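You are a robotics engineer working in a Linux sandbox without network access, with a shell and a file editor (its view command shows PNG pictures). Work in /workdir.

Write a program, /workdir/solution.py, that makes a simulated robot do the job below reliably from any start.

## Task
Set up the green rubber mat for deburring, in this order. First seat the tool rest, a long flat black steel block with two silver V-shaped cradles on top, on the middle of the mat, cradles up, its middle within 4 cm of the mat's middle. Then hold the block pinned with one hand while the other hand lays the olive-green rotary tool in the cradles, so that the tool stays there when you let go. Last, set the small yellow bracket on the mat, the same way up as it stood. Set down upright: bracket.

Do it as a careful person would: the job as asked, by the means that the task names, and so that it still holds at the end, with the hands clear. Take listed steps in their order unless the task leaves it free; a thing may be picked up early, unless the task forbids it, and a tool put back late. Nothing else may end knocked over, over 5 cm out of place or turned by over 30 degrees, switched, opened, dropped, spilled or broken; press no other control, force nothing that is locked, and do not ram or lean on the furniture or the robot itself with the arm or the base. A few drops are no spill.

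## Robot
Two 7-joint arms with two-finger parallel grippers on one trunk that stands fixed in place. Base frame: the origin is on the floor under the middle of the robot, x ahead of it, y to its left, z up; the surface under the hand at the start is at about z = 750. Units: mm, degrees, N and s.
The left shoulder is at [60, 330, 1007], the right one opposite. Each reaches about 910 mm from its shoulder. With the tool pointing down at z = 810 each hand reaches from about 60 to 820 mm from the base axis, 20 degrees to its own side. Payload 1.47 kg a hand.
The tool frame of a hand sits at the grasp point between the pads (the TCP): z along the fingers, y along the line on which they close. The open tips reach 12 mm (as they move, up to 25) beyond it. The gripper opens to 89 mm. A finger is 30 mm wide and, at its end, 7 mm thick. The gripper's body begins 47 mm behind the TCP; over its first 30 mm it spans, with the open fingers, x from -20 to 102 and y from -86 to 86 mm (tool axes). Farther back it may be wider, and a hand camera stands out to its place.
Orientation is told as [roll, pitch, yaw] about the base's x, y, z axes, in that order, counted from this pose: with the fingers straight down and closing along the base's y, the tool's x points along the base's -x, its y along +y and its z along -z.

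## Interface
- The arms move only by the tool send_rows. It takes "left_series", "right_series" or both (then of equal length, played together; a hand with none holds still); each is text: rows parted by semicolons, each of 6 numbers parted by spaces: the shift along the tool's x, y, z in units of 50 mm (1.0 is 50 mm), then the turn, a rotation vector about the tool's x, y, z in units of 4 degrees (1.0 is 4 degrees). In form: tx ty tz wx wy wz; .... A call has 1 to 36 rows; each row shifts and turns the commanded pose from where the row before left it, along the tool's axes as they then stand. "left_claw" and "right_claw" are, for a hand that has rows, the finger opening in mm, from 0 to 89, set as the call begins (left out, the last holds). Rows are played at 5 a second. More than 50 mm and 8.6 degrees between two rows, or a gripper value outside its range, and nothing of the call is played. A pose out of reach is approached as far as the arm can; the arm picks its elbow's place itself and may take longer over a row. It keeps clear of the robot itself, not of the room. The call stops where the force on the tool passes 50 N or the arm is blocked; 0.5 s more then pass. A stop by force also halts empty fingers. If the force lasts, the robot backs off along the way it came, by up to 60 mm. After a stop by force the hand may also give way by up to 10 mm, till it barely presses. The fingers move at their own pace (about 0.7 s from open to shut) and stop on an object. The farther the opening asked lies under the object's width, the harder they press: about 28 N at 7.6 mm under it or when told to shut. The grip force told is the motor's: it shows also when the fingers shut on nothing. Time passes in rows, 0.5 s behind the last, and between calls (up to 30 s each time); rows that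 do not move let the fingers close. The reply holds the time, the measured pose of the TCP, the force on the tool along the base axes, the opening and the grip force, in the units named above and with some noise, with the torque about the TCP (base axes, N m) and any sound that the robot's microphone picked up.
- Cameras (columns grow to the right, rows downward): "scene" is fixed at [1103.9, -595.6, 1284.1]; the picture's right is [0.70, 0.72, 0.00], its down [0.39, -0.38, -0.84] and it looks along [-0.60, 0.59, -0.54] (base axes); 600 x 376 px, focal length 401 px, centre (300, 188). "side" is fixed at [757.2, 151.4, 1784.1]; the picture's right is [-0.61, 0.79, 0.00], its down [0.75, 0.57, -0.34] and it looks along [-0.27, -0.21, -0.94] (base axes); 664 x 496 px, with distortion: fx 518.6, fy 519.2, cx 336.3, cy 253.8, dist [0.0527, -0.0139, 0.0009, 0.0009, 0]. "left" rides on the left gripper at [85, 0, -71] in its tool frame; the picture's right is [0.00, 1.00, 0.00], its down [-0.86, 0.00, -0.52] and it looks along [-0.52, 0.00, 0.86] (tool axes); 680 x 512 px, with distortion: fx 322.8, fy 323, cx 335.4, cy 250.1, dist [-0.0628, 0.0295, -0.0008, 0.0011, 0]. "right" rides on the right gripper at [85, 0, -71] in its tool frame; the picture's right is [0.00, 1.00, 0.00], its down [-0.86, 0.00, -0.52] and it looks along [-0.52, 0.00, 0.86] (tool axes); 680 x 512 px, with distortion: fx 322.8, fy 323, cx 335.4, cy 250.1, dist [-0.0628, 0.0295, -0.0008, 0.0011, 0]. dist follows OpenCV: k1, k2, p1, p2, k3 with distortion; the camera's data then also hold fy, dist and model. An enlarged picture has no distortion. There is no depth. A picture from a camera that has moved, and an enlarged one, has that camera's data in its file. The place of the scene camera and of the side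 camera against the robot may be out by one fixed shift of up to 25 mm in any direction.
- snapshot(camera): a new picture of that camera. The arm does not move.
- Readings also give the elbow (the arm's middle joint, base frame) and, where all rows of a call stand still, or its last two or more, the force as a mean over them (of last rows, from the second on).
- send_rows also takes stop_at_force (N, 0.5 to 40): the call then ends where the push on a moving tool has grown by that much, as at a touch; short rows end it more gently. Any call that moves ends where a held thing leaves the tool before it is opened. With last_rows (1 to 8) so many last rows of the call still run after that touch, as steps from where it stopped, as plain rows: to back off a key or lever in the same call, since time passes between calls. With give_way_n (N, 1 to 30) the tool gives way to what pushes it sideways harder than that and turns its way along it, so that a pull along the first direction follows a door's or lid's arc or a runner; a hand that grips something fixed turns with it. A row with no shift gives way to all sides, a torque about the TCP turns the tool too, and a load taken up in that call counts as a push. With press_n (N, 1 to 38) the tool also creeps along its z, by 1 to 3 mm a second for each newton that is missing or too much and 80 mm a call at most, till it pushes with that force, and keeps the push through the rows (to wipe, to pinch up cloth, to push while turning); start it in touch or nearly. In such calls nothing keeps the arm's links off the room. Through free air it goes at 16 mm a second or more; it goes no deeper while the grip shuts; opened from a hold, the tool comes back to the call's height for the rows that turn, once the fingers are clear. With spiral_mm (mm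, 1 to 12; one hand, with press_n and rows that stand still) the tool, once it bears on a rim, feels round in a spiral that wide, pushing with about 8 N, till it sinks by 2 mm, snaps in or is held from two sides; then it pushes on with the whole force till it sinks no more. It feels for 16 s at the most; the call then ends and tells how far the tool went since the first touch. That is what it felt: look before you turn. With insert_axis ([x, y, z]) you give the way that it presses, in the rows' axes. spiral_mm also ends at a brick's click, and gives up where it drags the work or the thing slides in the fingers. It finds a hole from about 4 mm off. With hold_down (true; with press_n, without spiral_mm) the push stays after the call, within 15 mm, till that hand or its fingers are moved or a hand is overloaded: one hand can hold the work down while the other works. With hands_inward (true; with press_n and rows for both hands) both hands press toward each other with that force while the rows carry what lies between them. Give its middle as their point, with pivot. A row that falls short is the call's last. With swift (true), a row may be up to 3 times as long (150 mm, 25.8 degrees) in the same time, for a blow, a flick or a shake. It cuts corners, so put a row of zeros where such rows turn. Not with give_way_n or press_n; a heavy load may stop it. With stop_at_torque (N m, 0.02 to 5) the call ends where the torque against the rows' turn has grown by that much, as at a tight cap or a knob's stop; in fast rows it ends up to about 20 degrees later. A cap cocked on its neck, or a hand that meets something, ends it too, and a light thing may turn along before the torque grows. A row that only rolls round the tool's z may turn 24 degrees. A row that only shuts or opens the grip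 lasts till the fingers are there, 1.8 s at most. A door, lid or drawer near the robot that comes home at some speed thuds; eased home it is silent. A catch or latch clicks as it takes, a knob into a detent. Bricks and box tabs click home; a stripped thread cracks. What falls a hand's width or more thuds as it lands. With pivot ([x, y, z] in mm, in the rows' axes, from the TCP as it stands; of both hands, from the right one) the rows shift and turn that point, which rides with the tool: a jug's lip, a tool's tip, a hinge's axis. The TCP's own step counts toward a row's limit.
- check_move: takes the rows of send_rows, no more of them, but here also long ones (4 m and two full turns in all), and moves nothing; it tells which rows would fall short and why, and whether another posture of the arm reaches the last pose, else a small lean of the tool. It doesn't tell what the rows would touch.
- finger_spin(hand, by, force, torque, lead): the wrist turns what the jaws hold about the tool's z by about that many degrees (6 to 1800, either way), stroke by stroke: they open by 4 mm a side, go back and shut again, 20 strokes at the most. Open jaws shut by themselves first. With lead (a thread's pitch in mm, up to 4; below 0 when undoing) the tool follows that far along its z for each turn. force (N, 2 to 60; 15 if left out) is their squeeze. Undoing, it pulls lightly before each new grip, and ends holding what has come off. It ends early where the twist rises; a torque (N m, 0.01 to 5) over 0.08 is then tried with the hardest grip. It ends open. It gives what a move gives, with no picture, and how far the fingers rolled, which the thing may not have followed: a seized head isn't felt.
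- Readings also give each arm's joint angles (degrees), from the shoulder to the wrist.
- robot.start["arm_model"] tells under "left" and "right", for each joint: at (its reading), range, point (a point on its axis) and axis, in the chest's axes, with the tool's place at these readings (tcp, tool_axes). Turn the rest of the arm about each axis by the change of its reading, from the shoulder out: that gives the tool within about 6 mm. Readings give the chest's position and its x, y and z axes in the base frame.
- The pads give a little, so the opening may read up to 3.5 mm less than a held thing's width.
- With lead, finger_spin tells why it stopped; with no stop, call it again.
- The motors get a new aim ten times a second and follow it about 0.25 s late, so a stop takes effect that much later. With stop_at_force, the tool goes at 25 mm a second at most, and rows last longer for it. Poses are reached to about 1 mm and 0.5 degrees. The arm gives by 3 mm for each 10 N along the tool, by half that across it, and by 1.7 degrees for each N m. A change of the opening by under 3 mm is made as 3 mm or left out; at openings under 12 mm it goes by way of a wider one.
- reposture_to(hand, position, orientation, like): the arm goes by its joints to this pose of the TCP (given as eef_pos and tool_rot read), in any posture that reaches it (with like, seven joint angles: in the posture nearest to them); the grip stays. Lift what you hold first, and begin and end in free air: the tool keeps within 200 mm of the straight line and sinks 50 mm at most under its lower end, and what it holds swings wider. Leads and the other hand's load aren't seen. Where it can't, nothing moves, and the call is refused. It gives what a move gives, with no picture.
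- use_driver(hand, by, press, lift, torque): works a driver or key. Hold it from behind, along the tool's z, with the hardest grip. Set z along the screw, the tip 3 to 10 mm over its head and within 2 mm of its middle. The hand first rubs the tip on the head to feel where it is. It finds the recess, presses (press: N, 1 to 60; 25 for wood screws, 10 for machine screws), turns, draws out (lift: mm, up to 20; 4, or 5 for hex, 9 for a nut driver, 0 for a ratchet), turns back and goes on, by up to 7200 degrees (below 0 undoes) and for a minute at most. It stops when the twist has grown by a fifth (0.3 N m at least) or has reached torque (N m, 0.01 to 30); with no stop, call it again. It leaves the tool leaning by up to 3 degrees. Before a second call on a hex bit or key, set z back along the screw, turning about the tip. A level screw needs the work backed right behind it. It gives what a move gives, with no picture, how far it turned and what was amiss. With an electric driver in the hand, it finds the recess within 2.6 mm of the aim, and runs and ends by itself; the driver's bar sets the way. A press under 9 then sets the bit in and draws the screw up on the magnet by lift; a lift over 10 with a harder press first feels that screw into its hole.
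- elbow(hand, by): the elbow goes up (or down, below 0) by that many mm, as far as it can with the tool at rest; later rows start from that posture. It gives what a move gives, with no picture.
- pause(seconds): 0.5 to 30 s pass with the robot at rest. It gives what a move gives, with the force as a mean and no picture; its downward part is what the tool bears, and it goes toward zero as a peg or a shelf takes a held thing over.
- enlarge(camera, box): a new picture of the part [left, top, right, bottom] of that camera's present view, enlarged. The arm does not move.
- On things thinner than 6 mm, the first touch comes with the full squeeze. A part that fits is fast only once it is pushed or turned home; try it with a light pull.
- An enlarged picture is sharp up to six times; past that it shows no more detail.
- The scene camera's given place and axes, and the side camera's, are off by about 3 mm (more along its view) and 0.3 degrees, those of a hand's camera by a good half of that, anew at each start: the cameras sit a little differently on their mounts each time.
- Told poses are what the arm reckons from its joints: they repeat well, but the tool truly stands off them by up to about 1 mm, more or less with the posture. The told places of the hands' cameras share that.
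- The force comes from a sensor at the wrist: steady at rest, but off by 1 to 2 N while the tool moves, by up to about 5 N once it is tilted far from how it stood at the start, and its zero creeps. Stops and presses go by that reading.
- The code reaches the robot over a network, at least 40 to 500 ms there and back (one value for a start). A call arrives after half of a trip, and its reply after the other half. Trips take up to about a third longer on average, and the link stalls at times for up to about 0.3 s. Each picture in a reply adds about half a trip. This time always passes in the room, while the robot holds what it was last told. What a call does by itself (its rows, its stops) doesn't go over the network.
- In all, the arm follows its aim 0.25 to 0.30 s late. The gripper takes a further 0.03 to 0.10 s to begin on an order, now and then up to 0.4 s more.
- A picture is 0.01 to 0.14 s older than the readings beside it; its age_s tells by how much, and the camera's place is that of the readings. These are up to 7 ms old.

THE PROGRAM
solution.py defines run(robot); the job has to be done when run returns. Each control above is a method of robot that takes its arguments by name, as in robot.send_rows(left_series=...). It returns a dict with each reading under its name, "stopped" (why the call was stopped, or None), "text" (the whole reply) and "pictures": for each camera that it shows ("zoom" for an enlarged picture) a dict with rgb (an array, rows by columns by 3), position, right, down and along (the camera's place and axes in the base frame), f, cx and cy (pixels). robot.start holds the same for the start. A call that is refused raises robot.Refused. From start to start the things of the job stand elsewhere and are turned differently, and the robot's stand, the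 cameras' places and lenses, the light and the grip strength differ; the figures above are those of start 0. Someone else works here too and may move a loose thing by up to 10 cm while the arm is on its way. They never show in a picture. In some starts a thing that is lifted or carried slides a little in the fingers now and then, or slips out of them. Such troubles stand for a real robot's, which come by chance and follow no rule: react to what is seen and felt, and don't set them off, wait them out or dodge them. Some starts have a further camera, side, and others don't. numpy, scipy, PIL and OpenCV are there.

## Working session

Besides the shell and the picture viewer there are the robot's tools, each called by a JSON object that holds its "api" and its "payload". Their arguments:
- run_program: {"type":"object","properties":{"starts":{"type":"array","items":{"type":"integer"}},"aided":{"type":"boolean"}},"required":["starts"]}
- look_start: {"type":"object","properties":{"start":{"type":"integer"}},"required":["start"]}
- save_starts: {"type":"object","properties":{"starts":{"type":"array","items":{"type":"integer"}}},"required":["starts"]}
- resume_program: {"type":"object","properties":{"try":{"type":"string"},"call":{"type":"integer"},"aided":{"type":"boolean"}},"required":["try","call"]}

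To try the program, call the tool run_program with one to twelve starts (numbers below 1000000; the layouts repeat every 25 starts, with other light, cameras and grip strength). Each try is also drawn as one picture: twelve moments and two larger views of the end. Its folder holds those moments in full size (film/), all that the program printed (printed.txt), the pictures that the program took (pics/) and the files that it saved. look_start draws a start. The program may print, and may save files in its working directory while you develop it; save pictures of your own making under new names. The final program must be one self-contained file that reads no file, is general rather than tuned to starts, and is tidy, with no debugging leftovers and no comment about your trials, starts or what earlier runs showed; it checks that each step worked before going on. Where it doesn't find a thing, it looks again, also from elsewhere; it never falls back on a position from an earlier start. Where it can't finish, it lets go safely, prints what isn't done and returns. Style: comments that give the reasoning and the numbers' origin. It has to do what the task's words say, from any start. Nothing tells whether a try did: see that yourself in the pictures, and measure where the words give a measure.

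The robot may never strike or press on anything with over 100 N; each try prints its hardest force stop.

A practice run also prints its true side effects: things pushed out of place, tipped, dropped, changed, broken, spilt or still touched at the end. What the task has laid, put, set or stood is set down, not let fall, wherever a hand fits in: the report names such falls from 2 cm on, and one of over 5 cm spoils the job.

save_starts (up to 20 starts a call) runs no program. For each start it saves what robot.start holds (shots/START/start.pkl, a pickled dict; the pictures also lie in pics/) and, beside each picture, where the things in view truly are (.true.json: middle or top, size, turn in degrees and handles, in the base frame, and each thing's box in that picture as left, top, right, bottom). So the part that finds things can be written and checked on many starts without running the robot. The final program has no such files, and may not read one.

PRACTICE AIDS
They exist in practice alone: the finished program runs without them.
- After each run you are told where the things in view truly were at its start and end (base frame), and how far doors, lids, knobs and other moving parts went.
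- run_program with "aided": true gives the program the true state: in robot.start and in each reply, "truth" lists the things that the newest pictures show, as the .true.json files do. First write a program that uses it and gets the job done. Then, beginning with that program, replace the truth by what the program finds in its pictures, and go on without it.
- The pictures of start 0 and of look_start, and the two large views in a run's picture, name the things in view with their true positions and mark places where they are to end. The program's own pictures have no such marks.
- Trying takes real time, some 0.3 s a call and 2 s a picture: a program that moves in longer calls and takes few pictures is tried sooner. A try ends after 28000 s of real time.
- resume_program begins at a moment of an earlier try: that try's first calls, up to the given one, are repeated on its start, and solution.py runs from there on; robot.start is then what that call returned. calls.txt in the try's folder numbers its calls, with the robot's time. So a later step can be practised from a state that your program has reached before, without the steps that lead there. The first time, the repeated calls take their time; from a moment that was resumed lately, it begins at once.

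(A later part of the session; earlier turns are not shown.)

```bash
cd /workdir && cat src/d_job.py
```

```text
# --------------------------------------------------------------------------------------- job

LIFT = 16           # things are carried just clear of the mat and of leads, so a slip is harmless
PIN_FORCE = 12      # N; about twice the rest's weight, and three times the touch that lays the tool

# Grips are listed best first. The rest is taken across its plate, between the cradles.
REST_GRIPS = [Grip(x, 0.3, turn, lean, opening, 60)
              for lean in (0, 15) for opening in (80, 72) for x in (0, -12, 12) for turn in (0, 180)]
# The tool is taken by its sides at its centre of weight, clear of the switch on top. The hand
# leans toward the tool's tip, which leaves room for the pinning hand behind the tool's rear.
LAYING_GRIPS = [Grip(-3, -16, 0, 30, opening, 36) for opening in (60, 50)]
# A tool that has rolled may have its switch at the side, so it is taken near an end, where the
# fingertips have to stay above a cradle. If it lies on an edge, it is 51 across.
ROLLED_LAYING_GRIPS = [Grip(-42, -7, 0, 30, opening, 36, 15) for opening in (66, 56)]
# A tool that lies awkwardly is taken in any way that fits, and first put down in a better place.
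MIDDLE_GRIPS = [Grip(x, tips, turn, lean, opening, 36) for tips in (-16, -5) for x in (-3, -18, 12)
                for opening in (56, 48) for lean in (15, 0, 30) for turn in (0, 180)]
END_GRIPS = [Grip(x, tips, turn, lean, opening, 36, 15) for tips in (-16, -7, -3) for opening in (66, 56)
             for x, turn, lean in (*product((31, -42), (0, 180), [0]), (31, 180, 30), (-42, 0, 30))]
COLLAR_GRIPS = [Grip(-75, tips, turn, lean, opening, 20) for tips in (-13, -6) for opening in (40, 30)
                for turn, lean in ((0, 0), (180, 0), (0, 30))]
# The bracket is taken across its width, or by its gusset where there is no room beside it.
BRACKET_GRIPS = [Grip(x, tips, turn, lean, opening, width) for lean in (0, 20)
                 for x, tips, opening, width in ((-6, 2, 50, 30), (-6, 2, 44, 30), (4, 7.5, 20, 4))
                 for turn in (0, 180)]


def seat_on(rest):
    """The tool's pose in the cradles: midway between them, its axis 60 over the mat."""
    return moved(rest, ahead=np.mean(CRADLES), up=60)


def pin_on(rest):
    """The pose in which shut fingers bear on the rest's free end, 9 from its edge. They lean
    away from the cradles, and are turned a little so that the wrist stays in the arm's reach."""
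    pose = np.r_[place([76, 0, 8], rest), rest[3] - 22, -30]
    pose[:3] -= axes(pose) @ [15.5, 0, -tip_length(0)]
    return pose


def off_pin(pose):
    """Where the pinning hand comes from and goes to: back along its fingers, and toward the robot."""
    return moved(pose, ahead=40, left=-18, up=70)


def viewing(point, heading, lean, distance):
    """The hand pose whose camera has the point in the middle of its picture, at that distance."""
    pose = np.r_[point[:3], heading, lean]
    pose[:3] -= axes(pose) @ (np.array([85, 0, 71]) + distance * np.array([-0.52, 0, -0.86]))
    return pose


def apart(a, b):
    return np.linalg.norm(a[:2] - b[:2])


class Job:
    """What is known of the work place, and the work on it."""

    def __init__(self, robot):
        self.robot = robot
        self.readings = dict(robot.start)
        self.left, self.right = (Hand(robot, side, self.readings) for side in ("left", "right"))
        self.bench_colours = {}     # for each camera
        self.map = None
        self.at = {}                # each thing's pose as last seen
        self.shape = {thing: thing for thing in (MAT, REST, TOOL, BRACKET)}     # and how it looked
        self.unsure = set()         # things that may no longer be there
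        self.failures = Counter()   # of each grip
        self.pinned = False
        self.bracket_was_last = False

    # ---------------------------------------------------------------- seeing

    def view(self, camera, picture=None):
        if picture is None:
            reply = self.robot.snapshot(camera=camera)
            self.readings.update(reply)
            picture = reply["pictures"][camera]
        view = View(picture)
        for hand in (self.left, self.right):
            view.hide(hand_body(hand.opening), hand.pose, 0 if hand.load else 4)
        if self.map is None or camera not in self.bench_colours:    # wide views show it best
            self.bench_colours[camera] = view.bench_colour()
        view.classify(self.bench_colours[camera])
        return view

    def on_mat(self, pose, margin=0):
        return (abs(local(pose[:3], self.at[MAT])[:2]) < np.array(MAT.footprint) / 2 - margin).all()

    def lying(self, thing, pose):
        """The pose, brought level and down onto the mat or the bench."""
        support = MAT_Z if thing is not MAT and self.on_mat(pose) else BENCH_Z
        return np.r_[pose[:2], support + thing.origin_height, pose[3], 0]

    def is_aloft(self, thing):
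        return self.at[thing][2] > MAT_Z + thing.origin_height + 15

    def settle(self, view, thing, guess):
        """The best pose near the guess, and its score. Only the rest can hold a tool aloft,
        and then by its plate's 8 or more."""
        pose, score = view.fit(thing, self.lying(thing, guess))
        if thing in (TOOL, ROLLED_TOOL) and REST in self.at and apart(guess, self.at[REST]) < 170:
            aloft, better = max((view.fit(thing, first, [0, 1, 2, 3, 4]) for first in (guess, pose)),
                                key=lambda fit: fit[1])
            if aloft[2] > pose[2] + 7 and REST.gap(self.at[REST], place(TOOL.skin, aloft)) < 10:
                return aloft, better
        return pose, score

    def recognise(self, view, thing):
        """The thing's pose in this view, or None. Where it was last seen, part of it will do."""
        guesses = [(self.at[thing], 0.35)] if thing in self.at else []
        if thing is TOOL and REST in self.at:
            guesses.append((seat_on(self.at[REST]), 0.6))
        turns = {MAT: [0], BRACKET: range(0, 360, 60)}.get(thing, [0, 180])
        for rough in view.candidates(thing, 4):
            # What stands behind the mat or far to its sides is not part of this work place.
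            if thing is MAT or (rough[0] < self.at[MAT][0] + 230 and abs(rough[1] - self.at[MAT][1]) < 520):
                guesses += [(rough + [0, 0, 0, turn, 0], 0.5 if thing is MAT else 0.75) for turn in turns]
        fits = [(*self.settle(view, self.shape[thing], guess), in_sight) for guess, in_sight in guesses]
        for pose, _, in_sight in sorted(fits, key=lambda fit: -fit[1]):
            # A tool that shows no switch on top has rolled.
            shape = ROLLED_TOOL if view.rate(thing, pose).get("switch", 0) < 0 else thing
            if shape is not self.shape[thing]:
                pose, _ = self.settle(view, shape, pose)
            if view.shows(shape, pose, in_sight):
                self.shape[thing] = shape
                return pose
        return None

    def has_left(self, view, thing):
        """Whether the thing's place is in plain sight and the thing is not within 10 mm of it."""
        shape, last = self.shape[thing], self.at[thing]
        if view.rate(shape, last)["in sight"] < 0.9:
            return False
        pose, _ = view.fit(shape, last)
        return apart(pose, last) > 10 or not view.shows(shape, pose, 0.5)

    def study(self, view, *wanted):
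        """Measure the wanted things, and any other that has left its place. True if all the
        wanted ones were found. Things come in the order in which they can hide one another."""
        self.unsure.update(wanted)
        for thing in (TOOL, BRACKET, REST, MAT):
            if thing in wanted or (thing in self.at and self.has_left(view, thing)):
                pose = self.recognise(view, thing)
                if pose is None:
                    self.unsure.add(thing)
                    continue
                self.at[thing] = pose
                self.unsure.discard(thing)
            if thing in self.at and thing not in self.unsure and thing is not MAT:
                view.hide(thing, self.at[thing], 3)
        return self.unsure.isdisjoint(wanted)

    def look(self, hand, *wanted):
        return self.study(self.view(hand.side), *wanted)

    def over_bench(self, ahead, left, up):
        """A point counted from the mat's middle; till that is known, from well within reach."""
        return np.r_[self.at[MAT][:2] if MAT in self.at else (650, 0), BENCH_Z] + (ahead, left, up)

    def wide_views(self, hand):
        """High poses that take in the work place, the hand's own side first. With the camera
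        toward the robot the hand looks ahead; with the camera away from it, straight down."""
        for ahead, turn, lean in ((-270, -155 * hand.sign, 0), (-180, 0, 30), (-300, 0, 20)):
            for side in (220, 380, 0) if hand is self.left else (-170, 0):
                point = self.over_bench(ahead, side, 300)
                yield np.r_[point, hand.facing(point) + turn, lean]

    def find(self, hand, thing):
        if not self.look(hand, thing):
            self.search(hand, thing)

    def search(self, hand, thing):
        """Look for the thing from above where it last was, then from far and wide."""
        last = self.at.get(thing)
        above = [] if last is None else [viewing(last, hand.facing(last) + turn, 25, 270) for turn in (0, 60)]
        for pose in (*above, *self.wide_views(hand)):
            if hand.reaches(pose) and self.route(hand, pose, 89):
                self.travel(hand, pose, 89)
                if self.look(hand, thing):
                    return
        raise Setback(f"the {thing.name} is not to be seen")

    def survey(self):
        """Find the mat; then find the things, and map the bench, in a wide view from each hand."""
        if not any(self.study(self.view(camera, self.robot.start["pictures"][camera]), MAT)
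                   for camera in ("left", "right", "scene")):
            self.find(self.left, MAT)
        views = []
        for hand, wanted in ((self.right, (MAT, REST)), (self.left, (MAT, TOOL, BRACKET))):
            self.travel(hand, next(self.wide_views(hand)), 89)
            views.append(self.view(hand.side))
            self.study(views[-1], *wanted)
        for hand, thing in ((self.right, REST), (self.left, TOOL), (self.left, BRACKET)):
            if thing not in self.at:
                self.find(hand, thing)
        for view, thing in product(views, (REST, TOOL, BRACKET)):
            view.hide(thing, self.at[thing], 9)     # wide enough for their shadows and for errors
        self.map = BenchMap(views, self.at[MAT])

    # ---------------------------------------------------------------- planning

    def obstacles(self, hand, but=None, clutter=True):
        """Points on the other hand, on its 64 thick forearm, on the things and on the bench's clutter."""
        other = self.right if hand is self.left else self.left
        forearm = np.linspace(place([0, 0, 247], other.pose), other.read("elbow"), 12)
        points = [place(hand_body(other.opening).skin[::3], other.pose),
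                  *(forearm + corner for corner in box(*[(-32, 32)] * 3))]
        points += [place(thing.skin, pose) for thing, pose in self.at.items() if thing not in (MAT, but)]
        return np.vstack(points + ([self.map.clutter] if clutter and self.map else []))

    def gap(self, thing, other):
        return thing.gap(self.at[thing], place(other.skin, self.at[other]), 100)

    @staticmethod
    def room(pose, opening, points, load=None):
        """The gap between the points and a hand in this pose, with its load (thing, grip).
        To save time, points outside a box round both are left out."""
        points = points[(abs(local(points, pose) - [0, 0, 125]) < [170, 140, 215]).all(axis=1)]
        gap = hand_body(opening).gap(pose, points)
        if load:
            gap = min(gap, load[0].gap(held_by(pose, load[1]), points))
        return gap

    def route(self, hand, goal, opening, load=None):
        """The cheapest path to the goal, or None. It may be direct, bend once, or go high, which a
        load does only as a last resort. The cost is the path's length, plus a toll wherever it
        passes nearer than 25 to something."""
        start, goal = hand.pose, hand.unwound(goal)
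        points = self.obstacles(hand, load and load[0])
        lift, toll = (65, 800) if load else (40, 100)
        raised = [np.r_[end[:2], max(start[2], goal[2]) + lift, end[3:]] for end in (start, goal)]
        bends = [(start[0], goal[1]), (goal[0], start[1])]
        bends += [(start[:2] + goal[:2]) / 2 + shift for shift in product((-120, -60, 0, 60, 120), repeat=2)]
        options = []
        for a, b, surcharge in ((start, goal, 0), (*raised, toll)):
            options.append((surcharge + apart(a, b), [a, b]))
            for bend, share in product(bends, (0, 0.5, 1)):
                if not load or bend[0] >= min(a[0], b[0]):      # a load stays over the bench
                    via = np.r_[bend, (a + share * (b - a))[2:]]
                    options.append((surcharge + 30 + apart(a, via) + apart(via, b), [a, via, b]))
        best, lowest = None, np.inf
        for cost, path in sorted(options, key=lambda option: option[0]):
            for pose in steps(path, 15, 7):
                if cost >= lowest:
                    break
                gap = self.room(pose, opening, points, load)
                cost += 0.2 * max(25 - gap, 0) ** 2 if gap > 2 and hand.spare_reach(pose) > 0 else np.inf
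            if cost < lowest:
                best, lowest = path, cost
        if best:
            return best[1:] if best[0] is start else best + [goal]
        return None

    def choose(self, hand, thing, grips, goals, least_room=3):
        """The best grip that has room and reach, and the first goal that goes with it; or None.
        The room asked for falls from 10 to 3, the cameras' error. Clutter is only roughly known,
        so it is left to the sense of touch if it blocks all."""
        if not goals:
            return None
        order = [grip._replace(turn=0) for grip in grips]   # either way round, a grip is as good

        def rank(grip):
            pick, put = (wrap(pose[3] + grip.turn, hand.facing(pose)) for pose in (self.at[thing], goals[0]))
            turning = abs(pick - hand.pose[3]) + 2 * abs(put - pick)
            return self.failures[grip], order.index(grip._replace(turn=0)), turning

        for clutter, needed in ((True, 10), (True, 7), (False, 7), (False, least_room)):
            points = self.obstacles(hand, thing, clutter)
            for grip in sorted(grips, key=rank):
                pick = hand_on(self.at[thing], grip)
                if not hand.reaches(pick):
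                    continue
                if min(self.room(moved(pick, up=up), grip.opening, points) for up in (0, HOVER)) < needed:
                    continue
                for goal in goals:
                    put = hand_on(goal, grip)
< truncated lines 281-309 >
...} hand has no free way")
        hand.go(*path, opening=opening)

    def park(self, hand):
        """Wait high up by the mat's front corner: out of the other arm's way, yet not folded up."""
        point = self.over_bench(-280, 330 if hand is self.left else -200, 280)
        point[0] = max(point[0], hand.shoulder[0] + 330)
        if np.linalg.norm(hand.pose[:3] - point) > 10:
            heading = np.clip(hand.pose[3], hand.facing(point) - 90, hand.facing(point) + 90)
            self.steer(hand, np.r_[point, heading, 0], hand.opening)

    def travel(self, hand, goal, opening):
        """Take an empty hand to the goal, with the arm in a posture that leaves it free to work."""
        if hand.is_twisted():
            self.park(hand)
            hand.untwist()
        self.steer(hand, goal, opening)

    def approach(self, hand, thing, grips, goals):
        """Hover over the grip, looking again till the thing is seen to lie right below."""
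        for looks in range(6):
            choice = self.choose(hand, thing, grips, goals)
            if choice is None:
                raise Setback(f"there is no room to take the {thing.name}")
            grip, expected = choice[0], self.at[thing]
            hover = moved(hand_on(expected, grip), up=HOVER)
            if looks and np.linalg.norm(hand.unwound(hover) - hand.pose) < 10:
                return choice
            self.failures[grip] += 1            # stays counted if the hand can't get there, or see
            self.travel(hand, hover, grip.opening)
            if not self.look(hand, thing):
                self.search(hand, thing)
                if apart(self.at[thing], expected) < 10:
                    continue
            self.failures[grip] -= 1
        raise Setback(f"the {thing.name} does not stay in one place")

    def take(self, hand, thing, grip):
        """Go down from the hover, grip and lift."""
        pick = hand_on(self.at[thing], grip)
        hand.go(moved(pick, up=HOVER), opening=grip.opening)
        self.unsure.add(thing)
        self.failures[grip] += 1                # stays counted if the fingers don't get hold
        if thing is REST:
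            # Its plate is thin, so feel for the bench; then allow for the tips' arc as they close.
            arc = tip_length(grip.width) - tip_length(grip.opening) + grip.tip_height
            touched = hand.feel_down(pick[2] - arc, 5)
            if not touched or hand.pose[2] + arc > pick[2] + 4:
                raise Setback("the fingers did not find the bench beside the tool rest")
            hand.go(moved(hand.pose, up=arc))
        elif hand.feel_down(pick[2], 0) and hand.pose[2] > pick[2] + 6:
            raise Setback(f"something is in the way beside the {thing.name}")
        hand.load = thing, grip
        hand.set_opening(0)
        hand.check_hold(grip)
        self.failures[grip] -= 1
        hand.go(moved(hand.pose, up=LIFT + 20 * self.is_aloft(thing)), step=10)     # a V is 20 deep
        hand.check_hold(grip)

    def bring(self, hand, thing, grips, goals):
        """Take the thing and carry it to just over one of the goals. Gives the grip and the goal."""
        grip, goal = self.approach(hand, thing, grips, goals)
        self.take(hand, thing, grip)
        path = self.route(hand, moved(hand_on(goal, grip), up=LIFT), grip.width, (thing, grip))
        if path is None:
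            raise Setback(f"there is no free way for the {thing.name}")
        hand.go(*path, step=25)
        hand.check_hold(grip)
        return grip, goal

    def shift(self, hand, thing, grips, goals):
        """Take the thing, set it down at one of the goals and see how it stands there."""
        grip, goal = self.bring(hand, thing, grips, goals)
        hand.feel_down(hand_on(goal, grip)[2], 7)
        hand.release()
        self.at[thing] = goal
        self.find(hand, thing)

    def let_go(self, hand):
        """After a setback: set down what is still in the fingers, and rise from the bench."""
        if hand.load:
            thing, grip = hand.load
            self.at[thing] = self.lying(thing, held_by(hand.pose, grip))    # where to look first
            hand.pause(1)                       # fingers that lost their hold are still closing
            if hand.opening > 1:
                hand.feel_down(BENCH_Z + 20, 5)
                hand.release()
            hand.load = None
        if hand.pose[2] < BENCH_Z + 80 and not (self.pinned and hand is self.right):
            hand.go(moved(hand.pose, up=HOVER), step=25)

    # ---------------------------------------------------------------- the three steps

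    def rest_is_seated(self):
        """The task allows 40 from the mat's middle; 7 of that are left for errors of sight."""
        rest = self.at[REST]
        workable = abs(wrap(rest[3] + 65)) < 15 and self.rest_reach(rest) > 4
        return apart(rest, self.at[MAT]) < 33 and (workable or self.tool_is_laid())

    def tool_is_laid(self):
        """The body is 110 long and the cradles stand 79 apart, so it lies on both till it is 15 off
        along them. Rolled onto an edge, it lies 8 deeper and 3 to one side; that will do, too."""
        seat, tool = moved(seat_on(self.at[REST]), up=-4), self.at[TOOL]
        return (abs(np.r_[local(tool[:3], seat), wrap(tool[3] - seat[3]), tool[4]]) < [12, 9, 13, 7, 13]).all()

    def bracket_is_set(self):
        """All of its foot, whose corners are 27 from its middle, has to be on the mat."""
        return self.bracket_was_last and self.on_mat(self.at[BRACKET], 28)

    def seat_rest(self):
        self.unpin()
        self.park(self.left)
        goals = [self.rest_goal()]
        if self.gap(REST, TOOL) > 5 and self.choose(self.right, REST, REST_GRIPS, goals):
            self.shift(self.right, REST, REST_GRIPS, goals)
        else:
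            self.make_room(REST)

    def pin(self):
        """Press the rest down with the right hand, then measure it with the left hand's camera,
        which will also see the tool: that camera's errors then cancel when the two are matched."""
        pose = pin_on(self.at[REST])
        self.travel(self.right, off_pin(pose), 0)
        self.right.go(moved(pose, up=12), step=25)
        self.unsure.add(REST)
        if not self.right.feel_down(pose[2], 5) or abs(self.right.pose[2] - pose[2]) > 4:
            raise Setback("the pinning fingers missed the tool rest's plate")
        self.pinned = True
        self.press()
        self.overview()
        if not self.look_at_cradles(REST) or apart(pin_on(self.at[REST]), self.right.pose) > 9:
            self.unpin()
            raise Setback("the tool rest is not where it was pinned")

    def press(self):
        """Push straight down for a second, and keep that push while the other hand works."""
        down = (axes(self.right.pose) @ TOOL_AXES).T @ [0, 0, -1]
        self.right.send(np.zeros((5, 6)), press_n=PIN_FORCE, hold_down=True, insert_axis=down.tolist())
        if self.right.read("wrist_force")[2] < PIN_FORCE / 2:
            self.unpin()
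            raise Setback("the tool rest does not bear the pinning hand")

    def unpin(self):
        if self.pinned:
            self.pinned = False
            self.right.go(off_pin(self.right.pose), step=20)
        self.park(self.right)

    def overview(self):
        """Look over the whole mat, in case it or anything on it has been moved."""
        self.travel(self.left, np.r_[self.over_bench(-190, 130, 260), -35, 30], 89)
        self.look(self.left, MAT)

    def look_at_cradles(self, thing):
        """Look from about where the left hand stands after laying the tool."""
        rest = self.at[REST]
        self.travel(self.left, viewing(moved(rest, ahead=-18, up=34), rest[3], 30, 210), 89)
        return self.look(self.left, thing)

    def crowds_middle(self, tool):
        """Whether a tool in this pose leaves too little room for the fingers that seat the rest."""
        return TOOL.gap(tool, place(REST.skin, self.rest_goal()), 100) < 40

    def shift_tool(self):
        """Put the tool down on the mat's front left quarter, turned so that it is easy to take.
        The right hand steps in where the left one has no room or reach."""
        self.unpin()
        spots = self.at[MAT][:2] + np.array(list(product((-150, -110), (40, 100, 160))))
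        goals = self.places(TOOL, spots, (-40, -90, 20), self.at[TOOL])
        goals = [goal for goal in goals if not self.crowds_middle(goal)]
        grips = MIDDLE_GRIPS + END_GRIPS if self.shape[TOOL] is TOOL else END_GRIPS
        if not self.is_aloft(TOOL):
            grips = grips + COLLAR_GRIPS
        if self.choose(self.left, TOOL, grips, goals):
            self.shift(self.left, TOOL, grips, goals)
        else:
            self.park(self.left)
            self.shift(self.right, TOOL, grips, goals)

    def bracket_places(self, spots, near):
        return self.places(BRACKET, spots, self.at[BRACKET][3] + np.array([0, -45, 45]), near)

    def make_room(self, thing):
        """Make the rest or the tool easy to take: move the bracket out of the way, or else the tool."""
        spots = [spot for spot in self.map.spots(self.map.bench, 40) if apart(spot, self.at[thing]) > 150]
        goals = self.bracket_places(spots, self.at[BRACKET])
        in_the_way = self.gap(BRACKET, thing) < 50 or self.on_mat(self.at[BRACKET])
        if in_the_way and self.choose(self.left, BRACKET, BRACKET_GRIPS, goals):
            self.shift(self.left, BRACKET, BRACKET_GRIPS, goals)
        elif self.gap(TOOL, thing) < 50 or self.crowds_middle(self.at[TOOL]):
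            self.shift_tool()
        else:
            raise Setback(f"the {thing.name} or its place is out of reach")

    def laying_pose(self, grip):
        """The left hand's pose that seats the tool, as the camera sees it lie in the fingers now.
        The camera tells its tilt to 3 degrees, so only what goes beyond that is taken out.
        Slid by over 12, or 10 degrees, it would bring the fingers against a cradle or the pin."""
        hand, view = self.left.pose, self.view("left")
        expected = held_by(hand, grip)
        tool, _ = view.fit(self.shape[TOOL], expected, [0, 1, 2, 4])
        slide = np.r_[local(tool[:3], expected), tool[4] - expected[4]]
        if view.rate(TOOL, tool)["olive"] < 0.1 or (abs(slide) > [12, 7, 12, 10]).any():
            raise Setback("the rotary tool has slid too far in the fingers")
        seat = np.r_[seat_on(self.at[REST])[:4], np.clip(tool[4], -3, 3)]
        return np.r_[place(local(hand[:3], tool), seat), hand[3:] + seat[3:] - tool[3:]]

    def cradle_tool(self, grips, beside):
        """Carry the tool low to the pinned rest's side, lift it over and set it into the cradles."""
        left = self.left
        grip, _ = self.bring(left, TOOL, grips, beside)
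        # The cradles' tips stand 6 over the seated tool's underside; cross them with 18 to spare.
        over = moved(self.laying_pose(grip), up=24)
        left.go(np.r_[left.pose[:2], over[2:]], over, step=25)
        left.check_hold(grip)
        laying = self.laying_pose(grip)
        left.go(np.r_[laying[:2], over[2], laying[3:]])
        if self.right.read("wrist_force")[2] < PIN_FORCE / 2:
            self.press()
        left.feel_down(laying[2] + 4, 17)       # deep enough for a tool that lies on an edge
        left.release()
        self.at[TOOL] = seat_on(self.at[REST])
        self.find(left, TOOL)
        if self.tool_is_laid():                 # it also has to stay there when the rest is let go
            self.unpin()
            self.find(left, TOOL)

    def lay_tool(self):
        """Do the next part of this step: clear the way, pin the rest, or lay the tool."""
        rest, seat = self.at[REST], seat_on(self.at[REST])
        # From afar, a tool in the cradles looks much like one on the mat beside them.
        if apart(self.at[TOOL], seat) < 70 and self.look_at_cradles(TOOL) and self.tool_is_laid():
            return
        grips = LAYING_GRIPS if self.shape[TOOL] is TOOL else ROLLED_LAYING_GRIPS
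        # 105 beside the rest's middle line, the open fingers clear its cradles.
        beside = sorted((self.lying(TOOL, moved(seat, left=side)) for side in (-105, 105)),
                        key=lambda pose: apart(pose, self.at[TOOL]))
        if self.pinned and self.choose(self.left, TOOL, grips, beside, least_room=7):
            self.cradle_tool(grips, beside)
        elif self.pinned:
            self.make_room(TOOL)
        elif self.gap(REST, TOOL) > 5 and self.room(pin_on(rest), 0, place(TOOL.skin, self.at[TOOL])) > 10:
            self.pin()
        else:
            self.shift_tool()

    def set_bracket(self):
        """The bracket goes in front of the tool: 110 from the mat's middle, 75 inside its edge."""
        self.unpin()
        spots = [spot for spot in self.map.spots(self.map.mat, 45) if self.on_mat(np.r_[spot, MAT_Z], 55)]
        self.shift(self.left, BRACKET, BRACKET_GRIPS, self.bracket_places(spots, self.over_bench(-110, 30, 0)))
        self.bracket_was_last = True

    def open_steps(self):
        """The steps that are not done, as far as the pictures have shown, in the task's order."""
        steps_left = [("seat the tool rest", self.seat_rest, (REST,), self.rest_is_seated),
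                      ("lay the rotary tool", self.lay_tool, (REST, TOOL), self.tool_is_laid),
                      ("set the bracket", self.set_bracket, (BRACKET,), self.bracket_is_set)]
        return [(name, step) for name, step, things, is_done in steps_left
                if self.map is None or self.unsure.intersection(things) or not is_done()]

    def advance(self):
        """Do the next thing that is needed. True once a last look has found all done."""
        if self.map is None:
            self.survey()
        for thing in (TOOL, BRACKET, REST):
            if thing in self.unsure:
                self.find(self.right if thing is REST and not self.pinned else self.left, thing)
        if self.open_steps():
            self.bracket_was_last = False
            self.open_steps()[0][1]()
            return False
        self.unpin()
        self.overview()
        return not self.open_steps()


def run(robot):
    job = Job(robot)
    for _ in range(40):     # an untroubled job takes five rounds; the others are for setbacks
        try:
            for hand in (job.left, job.right):
                job.let_go(hand)
            if job.advance():
                print("Done: the rest is seated, the tool lies in its cradles and the bracket stands on the mat.")
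                return
        except (Setback, robot.Refused) as setback:
            print(f"Setback: {setback}")
    for ending in (lambda: job.let_go(job.left), job.unpin, lambda: job.let_go(job.right)):
        try:
            ending()
        except (Setback, robot.Refused) as setback:
            print(f"Setback: {setback}")
    print("Not done:", ", ".join(name for name, _ in job.open_steps()))
```

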